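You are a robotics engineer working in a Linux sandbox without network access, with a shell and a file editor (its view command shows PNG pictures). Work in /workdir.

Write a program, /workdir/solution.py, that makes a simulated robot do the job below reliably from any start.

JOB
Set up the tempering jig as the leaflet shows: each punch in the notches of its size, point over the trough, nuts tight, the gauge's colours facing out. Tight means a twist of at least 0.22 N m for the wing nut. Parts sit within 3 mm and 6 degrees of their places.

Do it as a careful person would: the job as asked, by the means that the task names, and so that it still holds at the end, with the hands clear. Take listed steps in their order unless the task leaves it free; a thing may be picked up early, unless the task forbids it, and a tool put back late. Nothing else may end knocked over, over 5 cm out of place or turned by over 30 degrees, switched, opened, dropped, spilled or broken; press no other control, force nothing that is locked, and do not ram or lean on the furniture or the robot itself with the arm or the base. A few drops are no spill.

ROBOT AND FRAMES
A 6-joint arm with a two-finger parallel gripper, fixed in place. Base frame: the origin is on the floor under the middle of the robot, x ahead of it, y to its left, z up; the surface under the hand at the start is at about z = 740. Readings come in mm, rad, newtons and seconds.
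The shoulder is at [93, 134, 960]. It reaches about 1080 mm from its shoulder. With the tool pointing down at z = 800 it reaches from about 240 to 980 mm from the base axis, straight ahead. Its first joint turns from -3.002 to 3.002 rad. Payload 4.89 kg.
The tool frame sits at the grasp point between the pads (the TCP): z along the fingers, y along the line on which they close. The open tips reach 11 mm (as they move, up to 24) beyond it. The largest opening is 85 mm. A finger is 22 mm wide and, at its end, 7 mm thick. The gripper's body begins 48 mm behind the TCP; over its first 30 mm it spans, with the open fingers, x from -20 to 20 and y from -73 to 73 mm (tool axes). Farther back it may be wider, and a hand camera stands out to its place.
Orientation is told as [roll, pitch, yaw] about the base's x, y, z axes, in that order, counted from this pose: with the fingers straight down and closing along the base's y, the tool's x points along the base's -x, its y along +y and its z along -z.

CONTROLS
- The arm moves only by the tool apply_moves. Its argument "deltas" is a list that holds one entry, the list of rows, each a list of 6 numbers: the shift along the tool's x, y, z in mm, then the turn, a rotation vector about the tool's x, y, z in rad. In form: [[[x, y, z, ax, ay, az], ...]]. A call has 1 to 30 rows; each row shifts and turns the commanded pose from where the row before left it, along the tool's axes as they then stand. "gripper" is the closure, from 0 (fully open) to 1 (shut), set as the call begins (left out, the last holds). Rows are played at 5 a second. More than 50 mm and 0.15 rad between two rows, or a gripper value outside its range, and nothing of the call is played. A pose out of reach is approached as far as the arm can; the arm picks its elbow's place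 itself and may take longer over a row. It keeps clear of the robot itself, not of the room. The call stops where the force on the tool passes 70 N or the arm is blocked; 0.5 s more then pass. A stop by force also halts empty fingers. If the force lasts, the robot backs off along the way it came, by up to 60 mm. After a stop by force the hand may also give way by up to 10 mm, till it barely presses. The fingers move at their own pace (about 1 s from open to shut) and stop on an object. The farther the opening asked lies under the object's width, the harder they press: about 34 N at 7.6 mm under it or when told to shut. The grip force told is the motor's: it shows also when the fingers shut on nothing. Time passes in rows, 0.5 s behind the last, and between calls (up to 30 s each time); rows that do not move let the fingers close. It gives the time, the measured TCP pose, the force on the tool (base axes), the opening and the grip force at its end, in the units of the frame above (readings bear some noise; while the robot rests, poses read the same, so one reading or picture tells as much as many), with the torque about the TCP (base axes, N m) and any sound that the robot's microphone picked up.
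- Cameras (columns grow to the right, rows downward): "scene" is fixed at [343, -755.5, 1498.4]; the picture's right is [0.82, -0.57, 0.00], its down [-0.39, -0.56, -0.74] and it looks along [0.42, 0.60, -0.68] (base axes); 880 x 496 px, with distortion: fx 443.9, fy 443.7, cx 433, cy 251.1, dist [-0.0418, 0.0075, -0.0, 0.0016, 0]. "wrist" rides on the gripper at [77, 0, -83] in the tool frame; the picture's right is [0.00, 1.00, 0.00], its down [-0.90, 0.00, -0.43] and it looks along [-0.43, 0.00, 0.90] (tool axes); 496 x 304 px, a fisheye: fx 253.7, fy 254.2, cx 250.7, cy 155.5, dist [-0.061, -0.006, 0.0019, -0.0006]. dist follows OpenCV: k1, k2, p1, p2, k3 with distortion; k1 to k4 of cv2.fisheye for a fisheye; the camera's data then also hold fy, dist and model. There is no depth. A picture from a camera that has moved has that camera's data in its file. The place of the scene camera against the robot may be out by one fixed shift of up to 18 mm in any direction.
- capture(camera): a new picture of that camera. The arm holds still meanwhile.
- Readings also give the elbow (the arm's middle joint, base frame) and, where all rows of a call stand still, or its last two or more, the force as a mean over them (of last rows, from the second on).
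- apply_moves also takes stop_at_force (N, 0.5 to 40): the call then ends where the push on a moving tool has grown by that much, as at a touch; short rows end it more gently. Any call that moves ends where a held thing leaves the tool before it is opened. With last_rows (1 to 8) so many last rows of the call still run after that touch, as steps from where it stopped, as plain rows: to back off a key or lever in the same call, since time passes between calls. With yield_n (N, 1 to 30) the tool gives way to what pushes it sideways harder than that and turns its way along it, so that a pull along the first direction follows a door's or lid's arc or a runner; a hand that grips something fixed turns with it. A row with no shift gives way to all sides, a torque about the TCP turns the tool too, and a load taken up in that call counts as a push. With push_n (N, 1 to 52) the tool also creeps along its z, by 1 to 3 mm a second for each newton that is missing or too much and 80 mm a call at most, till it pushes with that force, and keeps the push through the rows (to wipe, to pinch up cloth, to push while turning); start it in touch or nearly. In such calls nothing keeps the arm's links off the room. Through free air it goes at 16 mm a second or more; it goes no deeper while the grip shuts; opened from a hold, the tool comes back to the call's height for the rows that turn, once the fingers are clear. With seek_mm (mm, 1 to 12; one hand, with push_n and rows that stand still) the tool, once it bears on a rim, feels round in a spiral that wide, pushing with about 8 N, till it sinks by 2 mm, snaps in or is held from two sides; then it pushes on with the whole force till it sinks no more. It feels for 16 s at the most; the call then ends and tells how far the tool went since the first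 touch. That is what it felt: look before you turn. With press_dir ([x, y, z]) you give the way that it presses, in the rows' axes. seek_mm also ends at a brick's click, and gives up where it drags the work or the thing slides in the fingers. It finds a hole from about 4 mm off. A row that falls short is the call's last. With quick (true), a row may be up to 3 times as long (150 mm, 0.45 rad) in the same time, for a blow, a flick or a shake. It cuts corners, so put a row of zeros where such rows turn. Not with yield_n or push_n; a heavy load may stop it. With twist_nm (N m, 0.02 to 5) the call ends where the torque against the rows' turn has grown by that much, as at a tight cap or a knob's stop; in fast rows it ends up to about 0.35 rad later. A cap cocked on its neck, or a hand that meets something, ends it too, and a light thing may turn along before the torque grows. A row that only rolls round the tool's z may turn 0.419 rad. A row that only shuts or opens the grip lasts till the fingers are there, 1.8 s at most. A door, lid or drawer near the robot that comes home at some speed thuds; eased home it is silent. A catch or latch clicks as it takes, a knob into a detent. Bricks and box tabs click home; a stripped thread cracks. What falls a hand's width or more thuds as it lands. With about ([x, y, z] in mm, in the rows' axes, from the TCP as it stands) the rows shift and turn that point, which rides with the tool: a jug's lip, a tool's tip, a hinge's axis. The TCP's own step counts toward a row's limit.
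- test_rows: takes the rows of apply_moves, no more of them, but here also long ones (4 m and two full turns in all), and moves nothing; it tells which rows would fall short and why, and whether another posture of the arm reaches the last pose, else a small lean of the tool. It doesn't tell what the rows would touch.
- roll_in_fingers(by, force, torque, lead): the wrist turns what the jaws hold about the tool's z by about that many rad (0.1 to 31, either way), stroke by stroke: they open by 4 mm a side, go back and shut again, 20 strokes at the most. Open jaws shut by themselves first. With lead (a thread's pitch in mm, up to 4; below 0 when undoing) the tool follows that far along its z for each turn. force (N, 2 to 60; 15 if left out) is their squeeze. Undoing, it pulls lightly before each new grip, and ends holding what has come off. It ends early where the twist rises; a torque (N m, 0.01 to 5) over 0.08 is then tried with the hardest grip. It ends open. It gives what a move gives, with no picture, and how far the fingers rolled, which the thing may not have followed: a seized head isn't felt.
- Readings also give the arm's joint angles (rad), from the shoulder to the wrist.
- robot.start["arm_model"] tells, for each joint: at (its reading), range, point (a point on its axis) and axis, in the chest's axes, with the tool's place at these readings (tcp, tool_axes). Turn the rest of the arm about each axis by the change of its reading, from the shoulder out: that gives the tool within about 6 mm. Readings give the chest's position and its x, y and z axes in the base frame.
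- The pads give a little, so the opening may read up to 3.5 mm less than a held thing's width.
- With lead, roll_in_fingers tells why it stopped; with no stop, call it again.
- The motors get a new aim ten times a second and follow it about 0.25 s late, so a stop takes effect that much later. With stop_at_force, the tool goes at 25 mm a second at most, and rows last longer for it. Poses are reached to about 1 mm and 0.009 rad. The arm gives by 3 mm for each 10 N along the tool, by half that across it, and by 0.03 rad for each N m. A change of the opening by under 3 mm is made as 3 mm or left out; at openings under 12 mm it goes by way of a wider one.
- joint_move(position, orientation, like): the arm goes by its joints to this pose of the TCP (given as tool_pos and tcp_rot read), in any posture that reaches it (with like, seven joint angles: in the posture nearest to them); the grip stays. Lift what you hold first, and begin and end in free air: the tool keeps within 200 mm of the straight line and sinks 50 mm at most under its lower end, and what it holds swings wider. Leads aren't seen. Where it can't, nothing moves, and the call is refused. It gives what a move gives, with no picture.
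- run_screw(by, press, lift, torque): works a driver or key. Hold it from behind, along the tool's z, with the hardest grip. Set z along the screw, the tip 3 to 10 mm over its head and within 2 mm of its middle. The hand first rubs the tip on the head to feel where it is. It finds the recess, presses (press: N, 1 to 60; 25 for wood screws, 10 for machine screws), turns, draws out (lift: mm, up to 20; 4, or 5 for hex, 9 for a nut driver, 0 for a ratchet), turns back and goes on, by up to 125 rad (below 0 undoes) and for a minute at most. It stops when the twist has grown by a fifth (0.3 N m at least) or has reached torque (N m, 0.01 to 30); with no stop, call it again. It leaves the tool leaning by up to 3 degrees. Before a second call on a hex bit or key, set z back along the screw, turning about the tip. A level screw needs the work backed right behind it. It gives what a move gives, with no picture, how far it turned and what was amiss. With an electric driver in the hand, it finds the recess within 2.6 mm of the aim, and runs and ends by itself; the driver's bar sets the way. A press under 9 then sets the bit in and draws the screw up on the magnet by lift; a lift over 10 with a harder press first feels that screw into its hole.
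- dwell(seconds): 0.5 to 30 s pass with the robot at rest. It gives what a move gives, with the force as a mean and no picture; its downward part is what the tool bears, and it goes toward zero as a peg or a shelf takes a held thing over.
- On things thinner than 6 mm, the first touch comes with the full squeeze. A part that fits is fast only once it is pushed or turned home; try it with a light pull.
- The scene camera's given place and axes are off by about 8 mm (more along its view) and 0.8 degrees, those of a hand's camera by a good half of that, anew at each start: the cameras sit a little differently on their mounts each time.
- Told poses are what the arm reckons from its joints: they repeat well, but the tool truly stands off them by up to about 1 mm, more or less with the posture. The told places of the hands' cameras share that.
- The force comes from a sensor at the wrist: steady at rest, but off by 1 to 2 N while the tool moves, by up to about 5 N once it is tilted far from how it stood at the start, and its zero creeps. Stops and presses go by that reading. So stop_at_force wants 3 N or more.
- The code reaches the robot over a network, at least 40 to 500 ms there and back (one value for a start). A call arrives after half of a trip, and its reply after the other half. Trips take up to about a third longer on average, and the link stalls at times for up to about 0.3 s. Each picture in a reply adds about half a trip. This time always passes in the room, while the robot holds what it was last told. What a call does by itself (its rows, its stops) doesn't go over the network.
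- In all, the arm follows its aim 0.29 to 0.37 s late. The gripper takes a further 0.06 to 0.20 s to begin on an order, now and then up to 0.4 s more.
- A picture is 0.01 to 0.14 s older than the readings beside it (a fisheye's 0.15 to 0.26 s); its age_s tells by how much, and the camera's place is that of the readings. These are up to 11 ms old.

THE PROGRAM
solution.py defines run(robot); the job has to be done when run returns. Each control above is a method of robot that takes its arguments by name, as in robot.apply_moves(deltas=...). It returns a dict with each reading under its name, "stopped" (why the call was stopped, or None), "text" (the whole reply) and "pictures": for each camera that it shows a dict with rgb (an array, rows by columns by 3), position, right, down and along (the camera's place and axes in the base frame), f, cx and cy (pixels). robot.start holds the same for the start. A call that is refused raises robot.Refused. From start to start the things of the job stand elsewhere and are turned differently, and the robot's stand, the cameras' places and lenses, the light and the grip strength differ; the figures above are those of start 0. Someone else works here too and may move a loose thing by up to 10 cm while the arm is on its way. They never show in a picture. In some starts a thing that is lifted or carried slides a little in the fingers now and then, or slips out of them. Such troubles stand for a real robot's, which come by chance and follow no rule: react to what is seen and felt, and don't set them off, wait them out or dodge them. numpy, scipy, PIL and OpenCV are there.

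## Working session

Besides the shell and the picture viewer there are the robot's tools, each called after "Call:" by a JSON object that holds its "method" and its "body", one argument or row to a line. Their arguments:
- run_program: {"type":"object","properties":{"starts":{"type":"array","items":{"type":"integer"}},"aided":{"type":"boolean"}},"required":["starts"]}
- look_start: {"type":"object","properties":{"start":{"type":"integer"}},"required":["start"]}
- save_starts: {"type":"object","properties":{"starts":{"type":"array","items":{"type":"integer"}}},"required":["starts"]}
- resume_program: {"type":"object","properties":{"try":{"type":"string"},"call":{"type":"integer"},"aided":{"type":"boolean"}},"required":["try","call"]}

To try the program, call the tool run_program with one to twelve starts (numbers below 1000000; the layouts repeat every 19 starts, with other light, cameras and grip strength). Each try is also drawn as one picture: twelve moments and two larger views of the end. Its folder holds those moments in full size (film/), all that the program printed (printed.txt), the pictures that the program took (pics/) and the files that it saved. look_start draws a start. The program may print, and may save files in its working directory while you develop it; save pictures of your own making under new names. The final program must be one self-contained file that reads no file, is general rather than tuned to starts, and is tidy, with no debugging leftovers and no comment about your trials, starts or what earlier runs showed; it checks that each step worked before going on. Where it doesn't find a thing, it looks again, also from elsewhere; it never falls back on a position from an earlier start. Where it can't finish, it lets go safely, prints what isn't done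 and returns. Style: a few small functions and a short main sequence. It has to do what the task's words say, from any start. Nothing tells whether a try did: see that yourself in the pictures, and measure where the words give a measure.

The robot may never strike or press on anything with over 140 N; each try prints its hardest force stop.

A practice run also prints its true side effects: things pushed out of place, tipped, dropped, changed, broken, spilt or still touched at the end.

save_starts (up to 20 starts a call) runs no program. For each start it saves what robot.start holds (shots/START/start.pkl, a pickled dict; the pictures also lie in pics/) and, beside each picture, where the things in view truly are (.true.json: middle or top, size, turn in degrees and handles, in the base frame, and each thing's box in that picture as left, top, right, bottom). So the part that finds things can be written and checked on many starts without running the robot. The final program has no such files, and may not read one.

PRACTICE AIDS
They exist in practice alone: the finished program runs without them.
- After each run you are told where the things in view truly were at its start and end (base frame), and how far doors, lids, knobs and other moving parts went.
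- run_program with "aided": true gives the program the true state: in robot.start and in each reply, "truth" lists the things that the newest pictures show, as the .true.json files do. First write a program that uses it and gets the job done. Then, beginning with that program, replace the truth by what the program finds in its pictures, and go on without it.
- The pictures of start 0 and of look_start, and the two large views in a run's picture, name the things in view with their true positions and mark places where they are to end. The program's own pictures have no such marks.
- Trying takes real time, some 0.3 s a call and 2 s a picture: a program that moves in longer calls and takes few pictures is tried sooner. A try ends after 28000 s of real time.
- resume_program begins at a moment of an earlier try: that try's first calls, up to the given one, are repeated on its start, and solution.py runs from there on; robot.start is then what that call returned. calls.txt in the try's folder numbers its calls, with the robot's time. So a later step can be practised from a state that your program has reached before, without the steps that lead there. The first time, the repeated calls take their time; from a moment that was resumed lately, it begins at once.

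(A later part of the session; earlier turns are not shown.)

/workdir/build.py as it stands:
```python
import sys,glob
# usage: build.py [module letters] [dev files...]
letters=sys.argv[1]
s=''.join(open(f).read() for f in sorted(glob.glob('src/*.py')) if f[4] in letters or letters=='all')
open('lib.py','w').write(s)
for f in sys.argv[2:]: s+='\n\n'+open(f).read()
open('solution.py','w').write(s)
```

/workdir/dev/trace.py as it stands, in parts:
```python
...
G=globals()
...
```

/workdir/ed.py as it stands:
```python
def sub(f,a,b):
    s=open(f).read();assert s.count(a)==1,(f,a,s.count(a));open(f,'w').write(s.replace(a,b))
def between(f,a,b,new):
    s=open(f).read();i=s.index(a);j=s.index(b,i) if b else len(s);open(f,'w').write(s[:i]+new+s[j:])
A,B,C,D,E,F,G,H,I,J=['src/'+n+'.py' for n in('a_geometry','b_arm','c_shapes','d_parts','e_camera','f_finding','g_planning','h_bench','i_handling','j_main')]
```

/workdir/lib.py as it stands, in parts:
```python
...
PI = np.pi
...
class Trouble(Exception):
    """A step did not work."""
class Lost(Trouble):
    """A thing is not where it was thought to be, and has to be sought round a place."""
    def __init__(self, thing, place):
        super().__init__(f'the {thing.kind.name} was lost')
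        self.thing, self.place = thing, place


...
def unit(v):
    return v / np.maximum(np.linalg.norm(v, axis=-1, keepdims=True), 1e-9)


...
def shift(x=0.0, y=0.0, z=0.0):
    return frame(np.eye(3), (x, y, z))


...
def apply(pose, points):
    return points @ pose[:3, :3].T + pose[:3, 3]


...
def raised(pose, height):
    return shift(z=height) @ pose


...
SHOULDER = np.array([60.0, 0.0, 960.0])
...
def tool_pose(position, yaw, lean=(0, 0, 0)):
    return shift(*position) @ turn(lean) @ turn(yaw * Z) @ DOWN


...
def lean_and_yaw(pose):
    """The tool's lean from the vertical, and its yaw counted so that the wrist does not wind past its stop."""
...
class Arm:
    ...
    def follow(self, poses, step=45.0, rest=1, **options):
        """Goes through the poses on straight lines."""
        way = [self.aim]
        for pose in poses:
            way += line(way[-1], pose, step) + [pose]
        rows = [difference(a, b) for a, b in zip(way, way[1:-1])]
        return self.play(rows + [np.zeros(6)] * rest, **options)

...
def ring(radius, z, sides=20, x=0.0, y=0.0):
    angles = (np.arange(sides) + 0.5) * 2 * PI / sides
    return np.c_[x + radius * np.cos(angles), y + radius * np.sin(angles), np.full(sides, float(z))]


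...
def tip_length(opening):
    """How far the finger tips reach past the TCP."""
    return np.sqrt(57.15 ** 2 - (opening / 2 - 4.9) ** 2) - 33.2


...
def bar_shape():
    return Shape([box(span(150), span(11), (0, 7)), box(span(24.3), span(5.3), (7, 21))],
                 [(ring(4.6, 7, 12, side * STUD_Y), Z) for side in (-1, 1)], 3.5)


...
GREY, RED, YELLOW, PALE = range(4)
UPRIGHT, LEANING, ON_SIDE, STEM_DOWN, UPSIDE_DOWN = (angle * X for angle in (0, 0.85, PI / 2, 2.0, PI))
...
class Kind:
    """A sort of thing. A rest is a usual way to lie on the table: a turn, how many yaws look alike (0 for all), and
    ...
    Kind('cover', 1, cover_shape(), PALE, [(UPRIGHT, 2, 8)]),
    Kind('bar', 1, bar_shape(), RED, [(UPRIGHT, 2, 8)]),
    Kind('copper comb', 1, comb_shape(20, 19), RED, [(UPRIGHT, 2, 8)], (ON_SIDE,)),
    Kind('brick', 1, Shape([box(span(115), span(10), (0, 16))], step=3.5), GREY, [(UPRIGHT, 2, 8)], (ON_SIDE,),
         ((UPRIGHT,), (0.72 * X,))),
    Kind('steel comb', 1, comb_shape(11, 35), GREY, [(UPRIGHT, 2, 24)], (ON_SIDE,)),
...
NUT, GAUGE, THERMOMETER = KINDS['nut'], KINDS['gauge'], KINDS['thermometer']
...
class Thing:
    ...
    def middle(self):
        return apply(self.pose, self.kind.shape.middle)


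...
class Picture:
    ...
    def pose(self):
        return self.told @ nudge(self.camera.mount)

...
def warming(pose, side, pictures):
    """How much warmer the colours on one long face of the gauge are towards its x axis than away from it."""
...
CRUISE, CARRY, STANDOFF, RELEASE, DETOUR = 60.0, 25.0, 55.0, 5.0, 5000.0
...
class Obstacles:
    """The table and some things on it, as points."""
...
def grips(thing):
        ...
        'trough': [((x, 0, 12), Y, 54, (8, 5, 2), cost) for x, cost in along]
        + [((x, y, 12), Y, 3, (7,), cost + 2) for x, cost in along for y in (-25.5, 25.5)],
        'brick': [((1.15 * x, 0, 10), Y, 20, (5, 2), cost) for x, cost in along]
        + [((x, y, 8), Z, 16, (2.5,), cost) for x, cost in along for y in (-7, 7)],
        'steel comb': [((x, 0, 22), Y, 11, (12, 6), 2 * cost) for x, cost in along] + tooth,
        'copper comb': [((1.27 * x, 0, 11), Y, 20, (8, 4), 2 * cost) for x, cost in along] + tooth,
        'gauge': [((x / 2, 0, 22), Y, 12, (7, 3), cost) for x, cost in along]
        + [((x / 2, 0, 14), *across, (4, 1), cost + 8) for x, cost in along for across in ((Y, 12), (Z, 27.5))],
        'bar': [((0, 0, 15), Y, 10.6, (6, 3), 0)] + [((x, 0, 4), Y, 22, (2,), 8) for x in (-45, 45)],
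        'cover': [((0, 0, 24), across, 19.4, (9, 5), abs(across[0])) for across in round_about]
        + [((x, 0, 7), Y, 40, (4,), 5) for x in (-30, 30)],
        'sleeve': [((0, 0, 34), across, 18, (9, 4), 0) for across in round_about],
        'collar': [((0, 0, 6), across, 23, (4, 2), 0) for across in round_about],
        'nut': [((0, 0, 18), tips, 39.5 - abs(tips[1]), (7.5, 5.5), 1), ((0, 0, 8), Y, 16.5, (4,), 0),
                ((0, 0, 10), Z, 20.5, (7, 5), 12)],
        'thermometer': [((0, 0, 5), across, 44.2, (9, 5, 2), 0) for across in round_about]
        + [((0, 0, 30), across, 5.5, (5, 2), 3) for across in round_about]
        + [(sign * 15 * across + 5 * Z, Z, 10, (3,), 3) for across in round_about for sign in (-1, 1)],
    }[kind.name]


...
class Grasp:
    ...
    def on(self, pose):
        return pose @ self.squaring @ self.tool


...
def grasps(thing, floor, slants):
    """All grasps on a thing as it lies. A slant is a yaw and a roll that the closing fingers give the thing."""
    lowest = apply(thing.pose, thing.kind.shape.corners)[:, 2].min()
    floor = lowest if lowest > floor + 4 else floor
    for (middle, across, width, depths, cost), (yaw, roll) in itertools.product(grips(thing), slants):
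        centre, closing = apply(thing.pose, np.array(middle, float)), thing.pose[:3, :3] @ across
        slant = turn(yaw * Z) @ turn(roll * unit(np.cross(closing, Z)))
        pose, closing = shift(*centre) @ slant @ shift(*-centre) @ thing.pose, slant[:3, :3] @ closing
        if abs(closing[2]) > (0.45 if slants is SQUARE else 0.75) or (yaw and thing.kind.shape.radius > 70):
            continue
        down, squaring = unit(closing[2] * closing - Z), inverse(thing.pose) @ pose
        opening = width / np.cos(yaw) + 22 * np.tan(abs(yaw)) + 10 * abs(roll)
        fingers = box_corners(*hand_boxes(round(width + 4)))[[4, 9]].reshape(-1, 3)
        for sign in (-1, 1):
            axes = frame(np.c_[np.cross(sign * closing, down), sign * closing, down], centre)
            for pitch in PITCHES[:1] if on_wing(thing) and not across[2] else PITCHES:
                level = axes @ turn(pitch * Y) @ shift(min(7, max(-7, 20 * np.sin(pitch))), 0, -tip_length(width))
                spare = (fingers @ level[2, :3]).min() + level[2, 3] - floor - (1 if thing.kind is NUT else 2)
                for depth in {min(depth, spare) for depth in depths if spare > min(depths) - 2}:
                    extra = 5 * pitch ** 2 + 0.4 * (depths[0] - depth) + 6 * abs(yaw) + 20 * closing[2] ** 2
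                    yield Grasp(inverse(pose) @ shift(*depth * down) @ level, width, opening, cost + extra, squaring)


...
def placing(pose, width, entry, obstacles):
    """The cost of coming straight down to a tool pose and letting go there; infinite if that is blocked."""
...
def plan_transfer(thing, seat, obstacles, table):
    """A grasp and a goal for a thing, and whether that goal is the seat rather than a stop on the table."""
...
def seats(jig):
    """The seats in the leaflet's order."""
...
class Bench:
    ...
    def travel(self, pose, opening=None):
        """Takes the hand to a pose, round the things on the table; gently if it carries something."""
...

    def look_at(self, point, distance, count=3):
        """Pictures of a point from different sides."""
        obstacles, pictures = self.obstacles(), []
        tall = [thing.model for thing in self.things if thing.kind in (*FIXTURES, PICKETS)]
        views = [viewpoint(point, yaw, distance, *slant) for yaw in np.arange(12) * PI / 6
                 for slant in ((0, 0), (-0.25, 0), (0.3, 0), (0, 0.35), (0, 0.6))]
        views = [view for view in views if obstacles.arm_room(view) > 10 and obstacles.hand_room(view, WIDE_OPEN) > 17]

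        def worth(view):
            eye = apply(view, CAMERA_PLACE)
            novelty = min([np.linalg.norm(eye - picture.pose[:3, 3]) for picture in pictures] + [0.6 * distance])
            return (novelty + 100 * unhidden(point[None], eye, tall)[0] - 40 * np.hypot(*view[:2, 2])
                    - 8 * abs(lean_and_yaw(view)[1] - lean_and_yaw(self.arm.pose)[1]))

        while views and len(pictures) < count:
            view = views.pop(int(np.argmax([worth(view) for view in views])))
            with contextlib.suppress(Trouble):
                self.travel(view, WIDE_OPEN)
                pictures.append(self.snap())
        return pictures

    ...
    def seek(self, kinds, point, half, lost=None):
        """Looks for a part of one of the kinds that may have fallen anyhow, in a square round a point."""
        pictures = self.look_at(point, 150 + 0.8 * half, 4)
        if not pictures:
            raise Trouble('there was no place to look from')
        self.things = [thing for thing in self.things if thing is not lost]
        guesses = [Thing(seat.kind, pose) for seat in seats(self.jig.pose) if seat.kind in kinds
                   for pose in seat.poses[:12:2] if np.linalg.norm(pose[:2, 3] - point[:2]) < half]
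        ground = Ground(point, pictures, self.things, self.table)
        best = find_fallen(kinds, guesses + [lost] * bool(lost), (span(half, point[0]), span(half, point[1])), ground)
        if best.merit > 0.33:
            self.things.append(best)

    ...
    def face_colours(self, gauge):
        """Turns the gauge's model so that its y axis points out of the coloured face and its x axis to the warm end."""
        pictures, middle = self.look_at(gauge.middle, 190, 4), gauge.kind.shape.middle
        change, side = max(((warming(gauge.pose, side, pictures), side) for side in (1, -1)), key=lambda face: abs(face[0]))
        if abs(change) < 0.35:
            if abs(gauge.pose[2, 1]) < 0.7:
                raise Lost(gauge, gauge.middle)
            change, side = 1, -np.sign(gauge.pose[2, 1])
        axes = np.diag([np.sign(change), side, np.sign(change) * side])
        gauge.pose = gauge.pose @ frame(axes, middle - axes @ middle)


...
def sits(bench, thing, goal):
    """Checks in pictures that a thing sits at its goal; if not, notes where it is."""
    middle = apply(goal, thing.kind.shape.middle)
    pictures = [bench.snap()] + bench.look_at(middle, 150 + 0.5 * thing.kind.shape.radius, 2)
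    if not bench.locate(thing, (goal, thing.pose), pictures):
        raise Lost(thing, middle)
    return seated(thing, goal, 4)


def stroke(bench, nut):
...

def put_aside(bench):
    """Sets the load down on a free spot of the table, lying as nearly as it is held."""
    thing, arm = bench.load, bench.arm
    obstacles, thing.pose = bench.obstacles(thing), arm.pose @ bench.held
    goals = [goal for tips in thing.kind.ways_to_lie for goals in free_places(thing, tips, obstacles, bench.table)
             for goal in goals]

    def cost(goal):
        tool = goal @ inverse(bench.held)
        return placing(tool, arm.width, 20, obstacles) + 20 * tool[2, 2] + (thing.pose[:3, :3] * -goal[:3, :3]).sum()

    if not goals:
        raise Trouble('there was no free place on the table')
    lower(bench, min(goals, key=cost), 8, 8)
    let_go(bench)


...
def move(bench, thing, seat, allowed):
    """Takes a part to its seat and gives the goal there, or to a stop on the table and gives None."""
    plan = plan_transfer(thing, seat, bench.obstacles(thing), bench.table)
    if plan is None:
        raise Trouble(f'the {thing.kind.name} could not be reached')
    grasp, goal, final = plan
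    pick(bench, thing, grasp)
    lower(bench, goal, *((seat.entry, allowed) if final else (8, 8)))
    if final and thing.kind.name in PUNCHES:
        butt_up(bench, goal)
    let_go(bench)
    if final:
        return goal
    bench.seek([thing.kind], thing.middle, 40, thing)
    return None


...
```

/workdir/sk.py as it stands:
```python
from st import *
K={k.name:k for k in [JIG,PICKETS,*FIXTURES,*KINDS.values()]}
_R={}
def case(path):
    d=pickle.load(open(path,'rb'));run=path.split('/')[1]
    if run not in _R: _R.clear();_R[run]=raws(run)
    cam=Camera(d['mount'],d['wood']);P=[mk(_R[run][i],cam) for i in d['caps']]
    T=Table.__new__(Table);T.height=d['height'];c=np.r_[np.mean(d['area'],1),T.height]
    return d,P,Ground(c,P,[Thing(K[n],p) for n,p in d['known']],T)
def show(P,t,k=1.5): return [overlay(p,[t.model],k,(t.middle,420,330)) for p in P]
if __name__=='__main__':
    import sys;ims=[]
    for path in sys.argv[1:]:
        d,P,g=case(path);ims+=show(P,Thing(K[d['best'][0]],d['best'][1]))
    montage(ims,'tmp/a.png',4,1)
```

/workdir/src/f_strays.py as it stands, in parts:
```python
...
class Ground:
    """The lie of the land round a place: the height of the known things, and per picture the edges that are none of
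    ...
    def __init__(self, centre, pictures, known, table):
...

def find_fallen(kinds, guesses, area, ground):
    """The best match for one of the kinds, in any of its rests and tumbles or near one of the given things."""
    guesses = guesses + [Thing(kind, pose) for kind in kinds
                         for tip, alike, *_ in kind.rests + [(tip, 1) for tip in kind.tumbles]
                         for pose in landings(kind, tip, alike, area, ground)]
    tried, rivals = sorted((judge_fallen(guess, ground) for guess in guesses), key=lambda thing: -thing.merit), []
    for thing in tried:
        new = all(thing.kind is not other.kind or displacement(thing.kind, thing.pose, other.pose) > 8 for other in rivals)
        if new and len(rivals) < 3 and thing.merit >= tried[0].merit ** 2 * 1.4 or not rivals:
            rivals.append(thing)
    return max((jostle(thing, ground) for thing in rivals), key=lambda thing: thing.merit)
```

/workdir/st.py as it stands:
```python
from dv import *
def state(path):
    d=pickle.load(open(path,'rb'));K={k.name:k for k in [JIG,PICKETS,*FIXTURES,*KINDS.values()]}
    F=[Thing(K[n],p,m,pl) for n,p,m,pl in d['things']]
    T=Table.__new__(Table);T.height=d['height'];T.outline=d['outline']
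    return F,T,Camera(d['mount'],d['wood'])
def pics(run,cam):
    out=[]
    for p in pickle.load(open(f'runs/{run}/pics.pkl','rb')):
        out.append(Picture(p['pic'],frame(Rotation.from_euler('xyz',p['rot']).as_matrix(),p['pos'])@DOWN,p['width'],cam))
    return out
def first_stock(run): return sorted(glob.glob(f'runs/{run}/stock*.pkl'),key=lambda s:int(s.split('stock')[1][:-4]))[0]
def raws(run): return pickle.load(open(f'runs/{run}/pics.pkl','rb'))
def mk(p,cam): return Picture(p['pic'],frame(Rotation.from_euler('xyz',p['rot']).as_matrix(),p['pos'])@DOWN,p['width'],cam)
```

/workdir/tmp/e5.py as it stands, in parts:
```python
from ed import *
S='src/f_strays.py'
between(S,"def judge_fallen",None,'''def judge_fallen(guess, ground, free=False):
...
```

View /workdir/tmp/a.png

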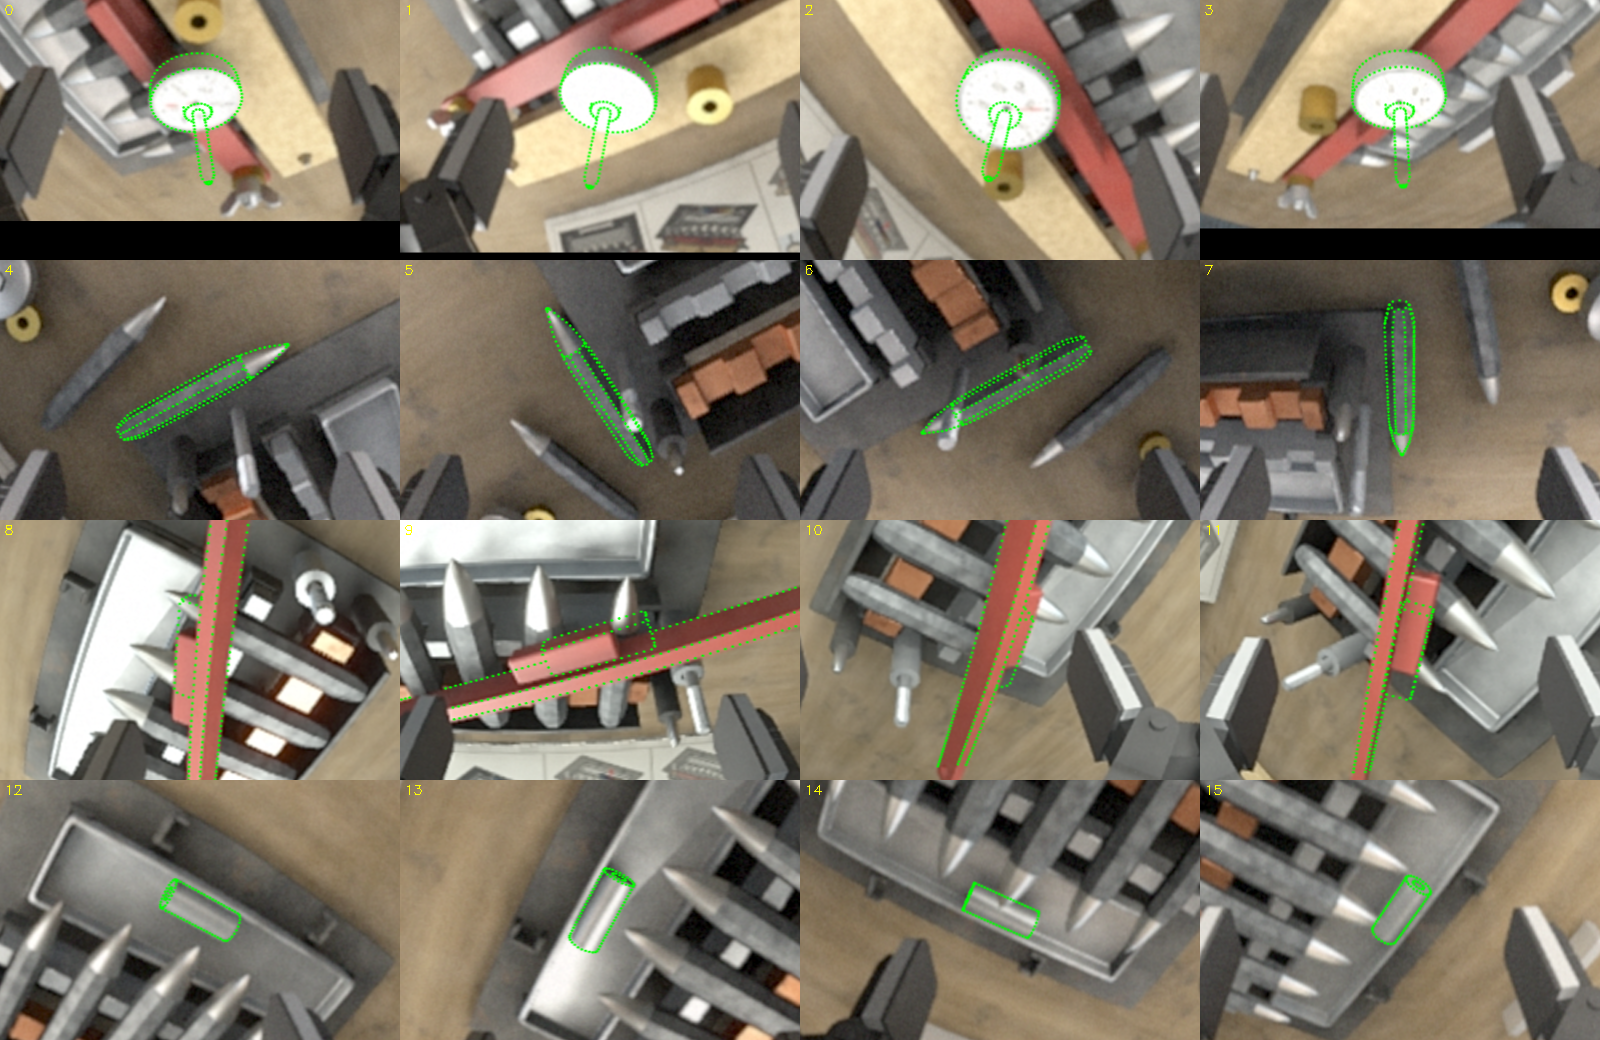

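```bash
cd /workdir && cat > tmp/e6.py <<'EOF'
from ed import *
S='src/f_strays.py'
sub(D,"Kind('bar', 1, bar_shape(), RED, [(UPRIGHT, 2, 8)]),","Kind('bar', 1, bar_shape(), RED, [(UPRIGHT, 2, 8)], (ON_SIDE,), ((UPRIGHT,), (0.72 * X, -0.72 * X))),")
sub(D,"         ((UPRIGHT,), (0.72 * X,))),","         ((UPRIGHT,), (0.72 * X, -0.72 * X))),")
sub(G,"""+ [((x, 0, 4), Y, 22, (2,), 8) for x in (-45, 45)],""","""+ [((x, 0, 4), Y, 22, (2,), 8) for x in (-45, 45)]
        + [((0, y, 10.5), Z, 21, (3,), 8) for y in (-3, 3)],""")
sub(G,"""(9, 4), 0) for across in round_about],
""","""(9, 4), 0) for across in round_about]
        + [((*3 * side * across[:2], 21.5), Z, 43, (5, 1), 10) for across in round_about[::3] for side in (-1, 1)],
""")
sub(G,"yaw and thing.kind.shape.radius > 70","yaw and thing.kind.shape.radius > 50")
sub(H,'''        ground = Ground(point''','''        if lost:
            falls = np.arange(0, lost.middle[2] - self.table.height, 12)
            guesses += [Thing(lost.kind, raised(lost.pose, -fall)) for fall in falls]
        ground = Ground(point''')
sub(H,"guesses + [lost] * bool(lost),","guesses,")
sub(H,'''    def look_at(self, point, distance, count=3):
        """Pictures of a point from different sides."""''','''    def look_at(self, point, distance, count=3, side=0 * X):
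        """Pictures of a point from different sides, or from one."""''')
sub(H,'''            return (novelty + 100''','''            return (novelty + 150 * unit(eye - point) @ side + 100''')
sub(H,'''        pictures, middle = self.look_at(gauge.middle, 190, 4), gauge.kind.shape.middle
        change, side = max(((warming(gauge.pose, side, pictures), side) for side in (1, -1)), key=lambda face: abs(face[0]))
        if abs(change) < 0.35:''','''        middle = gauge.kind.shape.middle
        faces = [(warming(gauge.pose, side, self.look_at(gauge.middle, 190, 1, side * gauge.pose[:3, 1])), side)
                 for side in (1, -1)]
        change, side = max(faces, key=lambda face: abs(face[0]))
        if abs(change) < 0.3:''')
sub(I,'''        raise Lost(thing, middle)
    return seated''','''        raise Lost(thing, middle)
    if thing.kind is GAUGE:
        bench.face_colours(thing)
    return seated''')
sub(I,'''def put_aside''','''def drag(bench, thing):
    """Draws a part that cannot be gripped towards the open table, pressing on its top with the shut finger tips."""
    arm, obstacles, cloud = bench.arm, bench.obstacles(thing), apply(thing.pose, thing.kind.shape.cloud)
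    top = np.r_[thing.middle[:2], cloud[np.linalg.norm((cloud - thing.middle)[:, :2], axis=1) < 10, 2].max()]

    def crowding(way):
        gaps = [obstacles.tree.query(cloud[::3] + share * way)[0].min() for share in (0.15, 0.4, 0.7, 1)]
        return sum(10 / (gap + 0.5) for gap in gaps) + 0.02 * abs(np.linalg.norm(top + way - SHOULDER) - 570)

    for way, lean, yaw in itertools.product(sorted(ring(40, 0, 16), key=crowding)[:4],
                                            [0 * X, *ring(0.3, 0, 8), *ring(0.6, 0, 8)], np.arange(12) * PI / 6):
        touch = tool_pose(top, yaw, lean) @ shift(z=-tip_length(0))
        if all(placing(shift(*share * way) @ touch, 0, 20, obstacles) < np.inf for share in (0, 0.5, 1)):
            bench.travel(touch @ shift(z=-STANDOFF), 0)
            arm.follow([touch @ shift(z=4)], step=3, stop_at_force=4)
            arm.follow([shift(*way) @ arm.pose], step=3, push_n=7)
            arm.follow([arm.pose @ shift(z=-STANDOFF)], step=15, rest=2)
            return


def put_aside''')
sub(J,'''    if plan is None:
        raise Trouble(f'the {thing.kind.name} could not be reached')
''','''    if plan is None:
        drag(bench, thing)
        raise Lost(thing, thing.middle)
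''')
sub(A,"super().__init__(f'the {thing.kind.name} was lost')","super().__init__(f'the {thing.kind.name} could not be got hold of')")
EOF
PYTHONPATH=. python tmp/e6.py; echo "hook(G,'drag',lambda b,t:SPY.log('  drag'))" >> dev/trace.py; python build.py all; export OMP_NUM_THREADS=1 OPENBLAS_NUM_THREADS=1; cat > t28.py <<'E'
from sk import *
import sys
def work(path):
    cv2.setNumThreads(1)
    d,P,g=case(path);t0=time.time();G=[Thing(K[n],p) for n,p in d['guesses']];l=G[-1];G+=[Thing(l.kind,raised(l.pose,-f)) for f in np.arange(12,l.middle[2]-740,12)]
    b=find_fallen([K[n] for n in d['kinds']],G,d['area'],g)
    F,T,cam=state(sorted(glob.glob(path.rsplit('/',1)[0]+'/s[0-9]*.pkl'),key=lambda s:int(s.split('/s')[-1][:-4]))[-1])
    seat=seats(F[0].pose)[sum(t.placed for t in F)];l=min([t for t in F if t.kind is b.kind and not t.placed],key=lambda t:np.linalg.norm(t.middle-SHOULDER));O=Obstacles([t for t in F if t is not l],T);t1=time.time()
    p=plan_transfer(b,seat,O,T)
    print(path[5:],b.kind.name,round(b.merit,2),b.middle.round(),b.pose[2,:3].round(2),p and (p[2],p[0].width,np.degrees(lean_and_yaw(p[0].on(b.pose))[0]).round(),p[1][2,:3]),f'{time.time()-t1:.0f}s',flush=True)
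if __name__=='__main__':
    from multiprocessing import Pool
    Pool(2).map(work,sys.argv[1:],1)
E
python t28.py runs/023_start21/seek1490.pkl runs/023_start22/seek534.pkl runs/023_start25/seek813.pkl runs/023_start39/seek778.pkl
```

```text
023_start21/seek1490.pkl thermometer 0.31 [644. -46. 845.] [-0.06  0.11  0.99] (False, 44.2, array([-45.,  -4.,   0.]), array([ 0.  ,  0.91, -0.42])) 1s
023_start22/seek534.pkl small punch 0.56 [ 742. -263.  748.] [0.   0.04 1.  ] None 12s
023_start39/seek778.pkl sleeve 0.55 [ 638. -126.  764.] [ 0.    1.   -0.02] (False, 43, array([  1., -10.,   0.]), array([0., 1., 0.])) 3s
023_start25/seek813.pkl bar 0.36 [693.  61. 807.] [0.02 1.   0.08] (False, 21, array([-2.,  4.,  0.]), array([0.  , 0.66, 0.75])) 2s
```

```bash
cd /workdir && ls && wc -l src/*.py && ls runs | tail -20
```

```text
ba.py
build.py
dev
devlib.py
dv.py
ed.py
fitjig.py
fitparts.py
geo.py
keys.py
lg.sh
lg2.sh
lg3.sh
lib.py
montage.py
ortho.py
pc.py
pfit.py
pics
pv.py
runs
shots
show.py
sk.py
solution.py
src
st.py
start0
t1.py
t10.py
t11.py
t12.py
t13.py
t14.py
t15.py
t16.py
t17.py
t18.py
t19.py
t2.py
t20.py
t21.py
t22.py
t23.py
t24.py
t25.py
t26.py
t27.py
t28.py
t3.py
t4.py
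t5.py
t6.py
t7.py
t8.py
t9.py
tmp
vis0.py
   94 src/a_geometry.py
   95 src/b_arm.py
  116 src/c_shapes.py
  162 src/d_parts.py
  223 src/e_camera.py
  215 src/f_finding.py
  142 src/f_strays.py
  317 src/g_planning.py
  175 src/h_bench.py
  182 src/i_handling.py
  106 src/j_main.py
 1827 total
019_start1
019_start12
019_start5
019_start7
020_start19
020_start20
020_start31
020_start35
021_start19
021_start20
021_start31
021_start35
022_start21
022_start22
022_start23
022_start39
023_start21
023_start22
023_start25
023_start39
```

```bash
cd /workdir && cat src/a_geometry.py src/b_arm.py src/c_shapes.py
```

```text
"""Sets up the tempering jig in the order of its leaflet.

Parts are found and measured by fitting edge models to wrist camera pictures. Lengths are in mm, angles in rad,
and a pose is a 4 x 4 matrix in the base frame.
"""
import contextlib
import copy
import functools
import itertools
from dataclasses import dataclass, field, replace

import cv2
import numpy as np
from scipy import ndimage
from scipy.sparse.csgraph import dijkstra
from scipy.spatial import ConvexHull, cKDTree
from scipy.spatial.transform import Rotation

PI = np.pi
X, Y, Z = np.eye(3)


class Trouble(Exception):
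    """A step did not work."""


class Lost(Trouble):
    """A thing is not where it was thought to be, and has to be sought round a place."""

    def __init__(self, thing, place):
        super().__init__(f'the {thing.kind.name} could not be got hold of')
        self.thing, self.place = thing, place


# ---------------------------------------------------------------- geometry

def unit(v):
    return v / np.maximum(np.linalg.norm(v, axis=-1, keepdims=True), 1e-9)


def wrap(angle):
    return (angle + PI) % (2 * PI) - PI


def frame(axes, origin):
    pose = np.eye(4)
    pose[:3, :3], pose[:3, 3] = axes, origin
    return pose


def shift(x=0.0, y=0.0, z=0.0):
    return frame(np.eye(3), (x, y, z))


def turn(vector):
    return frame(cv2.Rodrigues(np.asarray(vector, float))[0], 0)


def inverse(pose):
    return frame(pose[:3, :3].T, -pose[:3, :3].T @ pose[:3, 3])


def apply(pose, points):
    return points @ pose[:3, :3].T + pose[:3, 3]


def nudge(change):
    """The pose made of a shift and a rotation vector."""
    return frame(turn(change[3:])[:3, :3], change[:3])


def difference(start, end):
    """Shift and rotation vector from one pose to another, in the axes of the first."""
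    step = inverse(start) @ end
    return np.r_[step[:3, 3], Rotation.from_matrix(step[:3, :3]).as_rotvec()]


def raised(pose, height):
    return shift(z=height) @ pose


def heading(vector):
    return np.arctan2(vector[1], vector[0])


def grid(area, cell):
    (x0, x1), (y0, y1) = area
    return np.stack(np.meshgrid(np.arange(x0, x1, cell), np.arange(y0, y1, cell), indexing='ij'), -1)


def swing(start, end):
    """The smallest rotation vector that takes one direction to another."""
    axis = np.cross(start, end)
    return unit(axis) * np.arctan2(np.linalg.norm(axis), start @ end)


# ---------------------------------------------------------------- arm

DOWN = np.diag([-1.0, 1.0, -1.0, 1.0])
SHOULDER = np.array([60.0, 0.0, 960.0])
UPPER_ARM, FOREARM, WRIST_SIDE, WRIST_LINK, HAND_LENGTH = 425.0, 392.0, 134.0, 100.0, 242.0
ROLL_LIMIT = 2.9


def tool_pose(position, yaw, lean=(0, 0, 0)):
    return shift(*position) @ turn(lean) @ turn(yaw * Z) @ DOWN


def posture(pose):
    """Wrist roll, spare reach, and the places of elbow and wrist joints for a tool pose; None if out of reach."""
    along = pose[:3, 2]
    hand = pose[:3, 3] - HAND_LENGTH * along
    radius = np.hypot(*(hand - SHOULDER)[:2])
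    if radius < 220:
        return None
    pan = heading(hand - SHOULDER) - np.arcsin(WRIST_SIDE / radius)
    ahead, side = np.array([np.cos(pan), np.sin(pan), 0]), np.array([-np.sin(pan), np.cos(pan), 0])
    link = unit(np.cross(along, side))
    wrist = hand - WRIST_LINK * link
    out, up = (wrist - SHOULDER) @ ahead, wrist[2] - SHOULDER[2]
    span = np.hypot(out, up)
    spare = min(UPPER_ARM + FOREARM - span, (out - 165) / 2)
    roll = np.arctan2(link @ pose[:3, 1], -link @ pose[:3, 0])
    if spare < 3 or abs(roll) > ROLL_LIMIT or abs(along @ side) > 0.85:
        return None
    rise = np.arctan2(up, out) + np.arccos((span ** 2 + UPPER_ARM ** 2 - FOREARM ** 2) / (2 * span * UPPER_ARM))
    elbow = SHOULDER + 7 * side + UPPER_ARM * (np.cos(rise) * ahead + np.sin(rise) * Z)
    return dict(pan=pan, roll=roll, spare=spare, side=side, link=link, elbow=elbow, wrist=wrist, hand=hand)


def lean_and_yaw(pose):
    """The tool's lean from the vertical, and its yaw counted so that the wrist does not wind past its stop."""
    lean = swing(-Z, pose[:3, 2])
    yaw = heading((turn(-lean) @ pose @ DOWN)[:3, 0])
    hand = pose[:3, 3] - HAND_LENGTH * pose[:3, 2] - SHOULDER
    pan = heading(hand) - np.arcsin(min(1.0, WRIST_SIDE / np.hypot(*hand[:2])))
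    link = np.cross(pose[:3, 2], [-np.sin(pan), np.cos(pan), 0])
    wound = pan - np.arctan2(link @ pose[:3, 1], -link @ pose[:3, 0])
    return lean, wound + wrap(yaw - wound)


def line(start, end, step=45.0):
    """Poses on the straight way from one tool pose to another, without the first."""
    (lean0, yaw0), (lean1, yaw1) = lean_and_yaw(start), lean_and_yaw(end)
    way = end[:3, 3] - start[:3, 3]
    count = int(max(np.linalg.norm(way) / step, (abs(yaw1 - yaw0) + np.linalg.norm(lean1 - lean0)) / 0.14)) + 1
    return [tool_pose(start[:3, 3] + f * way, yaw0 + f * (yaw1 - yaw0), lean0 + f * (lean1 - lean0))
            for f in np.arange(1, count + 1) / count]


class Arm:
    """Moves the tool, and keeps the newest readings and the pose that the arm aims at."""

    def __init__(self, robot):
        self.robot = robot
        self.note(robot.start)
        self.aim = self.pose

    def note(self, reply):
        self.reply = reply
        self.pose = frame(Rotation.from_euler('xyz', reply['tcp_rot']).as_matrix(), reply['tool_pos']) @ DOWN
        self.width = reply['gripper_width']

    def play(self, rows, opening=None, **options):
        """Plays rows of tool steps; tells whether they all ran."""
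        if opening is not None:
            options['gripper'] = float(np.clip(1 - opening / 85, 0, 1))
        rows = [[float(value) for value in row] for row in rows]
        for first in range(0, len(rows), 30):
            self.note(self.robot.apply_moves(deltas=[rows[first:first + 30]], **options))
            self.aim = functools.reduce(np.matmul, map(nudge, np.array(rows[first:first + 30])), self.aim)
            error = difference(self.aim, self.pose)
            astray = self.reply['stopped'] or np.abs(error / (4, 4, 4, 0.05, 0.05, 0.05)).max() > 1
            self.aim = self.pose if astray else self.aim @ nudge(error / 4)
            if astray:
                return False
        return True

    def follow(self, poses, step=45.0, rest=1, **options):
        """Goes through the poses on straight lines."""
        way = [self.aim]
        for pose in poses:
            way += line(way[-1], pose, step) + [pose]
        rows = [difference(a, b) for a, b in zip(way, way[1:-1])]
        return self.play(rows + [np.zeros(6)] * rest, **options)

    def grip(self, opening):
        self.play([np.zeros(6)], opening)
        self.play([np.zeros(6)])


# ---------------------------------------------------------------- shapes

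def ring(radius, z, sides=20, x=0.0, y=0.0):
    angles = (np.arange(sides) + 0.5) * 2 * PI / sides
    return np.c_[x + radius * np.cos(angles), y + radius * np.sin(angles), np.full(sides, float(z))]


def rectangle(xs, ys, z):
    return np.array([(xs[i], ys[j], z) for i, j in ((0, 0), (1, 0), (1, 1), (0, 1))], float)


def box(xs, ys, zs):
    return np.array([rectangle(xs, ys, z) for z in zs])


def lathe(profile, sides=20, x=0.0, y=0.0):
    return np.array([ring(radius, z, sides, x, y) for radius, z in profile])


def prism(outline, half_width):
    return np.array([[(x, y, z) for x, z in outline] for y in (-half_width, half_width)], float)


def span(half, middle=0.0):
    return middle - half, middle + half


def faces_and_edges(solid):
    """Planes of a convex stack of rings, and its edges as two ends and the normals of the two faces that meet."""
    nxt, middle = np.roll(solid, -1, 1), solid.mean((0, 1))
    sides = unit(np.cross(nxt[1:] - solid[:-1], solid[1:] - nxt[:-1]))
    sides *= np.sign(((solid[:-1] - middle) * sides).sum(2, keepdims=True))
    caps = [unit(np.cross(solid[k], nxt[k]).sum(0)) for k in (0, -1)]
    caps = [cap * np.sign(cap @ (solid[k, 0] - middle)) for cap, k in zip(caps, (0, -1))]
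    normals = np.concatenate([0 * sides[:1] + caps[0], sides, 0 * sides[:1] + caps[1]])
    around = np.stack([solid, nxt, normals[:-1], normals[1:]], 2)
    along = np.stack([solid[:-1], solid[1:], sides, np.roll(sides, 1, 1)], 2)
    planes, points = np.r_[sides.reshape(-1, 3), caps], np.r_[solid[:-1].reshape(-1, 3), solid[[0, -1], 0]]
    return np.c_[planes, (planes * points).sum(1)], np.r_[around.reshape(-1, 4, 3), along.reshape(-1, 4, 3)]


class Shape:
    """Convex solids with points along their edges. Rims are outlines of holes, each with its face's normal."""

    def __init__(self, solids, rims=(), step=2.5):
        self.solids = solids
        self.corners = np.concatenate([solid.reshape(-1, 3) for solid in solids])
        self.middle = (self.corners.min(0) + self.corners.max(0)) / 2
        self.radius = np.linalg.norm(self.corners - self.middle, axis=1).max()
        planes, edges = zip(*map(faces_and_edges, solids))
        self.planes, self.first = np.concatenate(planes), np.cumsum([0] + [len(p) for p in planes[:-1]])
        rims = [np.stack([rim, np.roll(rim, -1, 0), 0 * rim + normal, 0 * rim - normal], 1) for rim, normal in rims]
        edges = np.concatenate(list(edges) + rims)
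        counts = np.maximum(1, np.round(np.linalg.norm(edges[:, 1] - edges[:, 0], axis=1) / step)).astype(int)
        start, end, left, right = np.repeat(edges, counts, 0).transpose(1, 0, 2)
        points = start + np.concatenate([(np.arange(n) + 0.5) / n for n in counts])[:, None] * (end - start)
        across = 0.3 * (left - right)
        seam = (self.holds(points + across) | self.holds(points - across)) & (abs((left * right).sum(1)) < 0.3)
        keep = ~seam | self.holds(points + 0.3 * (left + right))
        self.points, self.tangents, self.left, self.right = points[keep], unit(end - start)[keep], left[keep], right[keep]
        self.sharp = (self.left * self.right).sum(1) < 0.8

    def cloud(self):
        """Points on the edges and throughout the body."""
        lattice = np.mgrid[tuple(slice(low + 1, high, max(7, self.radius / 22))
                                 for low, high in zip(self.corners.min(0), self.corners.max(0)))].reshape(3, -1).T
        return np.r_[self.points, self.corners, lattice[self.depth(lattice) > (-4 if self.radius > 200 else 0)]]

    def depth(self, points):
        """How far points lie inside the shape; below zero outside."""
        return -np.maximum.reduceat(points @ self.planes[:, :3].T - self.planes[:, 3], self.first, 1).min(1)

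    def holds(self, points):
        return self.depth(points) > 0

    def hides(self, points, eye):
        slope = unit(eye - points) @ self.planes[:, :3].T
        cut = (self.planes[:, 3] - 0.25 - points @ self.planes[:, :3].T) / np.where(abs(slope) < 1e-9, 1e-9, slope)
        enter = np.maximum.reduceat(np.where(slope <= -1e-9, cut, -1e9), self.first, 1)
        leave = np.minimum.reduceat(np.where(slope > -1e-9, cut, 1e9), self.first, 1)
        return ((enter < leave) & (leave > 0)).any(1)

    def facing(self, eye):
        """Indices of the points on outlines and creases that face the eye, and which of them are on outlines."""
        left, right = (((eye - self.points) * normals).sum(1) > 0 for normals in (self.left, self.right))
        index = np.flatnonzero((left != right) | (left & right & self.sharp))
        return index, (left != right)[index]


@functools.lru_cache(None)
def hand_boxes(opening):
    """Middles and half sizes of boxes in tool axes: four round the body and camera, then five round each finger."""
    side, tip = opening / 2, tip_length(opening)
    limits = [((-20, 20), (-50, 50), (-82, -48)), ((-40, 40), (-42, 42), (-205, -78)),
              ((38, 102), (-20, 20), (-137, -78)), ((-57, -35), (-20, 20), (-137, -83))]
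    for sign in (-1, 1):
        limits += [(xs, sorted(sign * np.array(ys)), zs) for xs, ys, zs in (
            ((-11, 11), (side, side + 7.5), (tip - 39, tip)),
            ((-7.5, 7.5), (side + 7, side + 12), (tip - 39, tip - 9)),
            ((-19.5, 19.5), (side + 1, side + 15), (-60, tip - 37)),
            ((-14, 14), (side + 12, side + 33), (-60, tip - 41)),
            ((-14, 14), (30, 62 + 0.13 * opening), (-82, tip - 60)))]
    limits = np.array(limits, float)
    return limits.mean(2), np.diff(limits)[..., 0] / 2


def tip_length(opening):
    """How far the finger tips reach past the TCP."""
    return np.sqrt(57.15 ** 2 - (opening / 2 - 4.9) ** 2) - 33.2


def box_corners(middles, halves):
    return middles[:, None] + halves[:, None] * np.array(list(itertools.product((-1, 1), repeat=3)))
```

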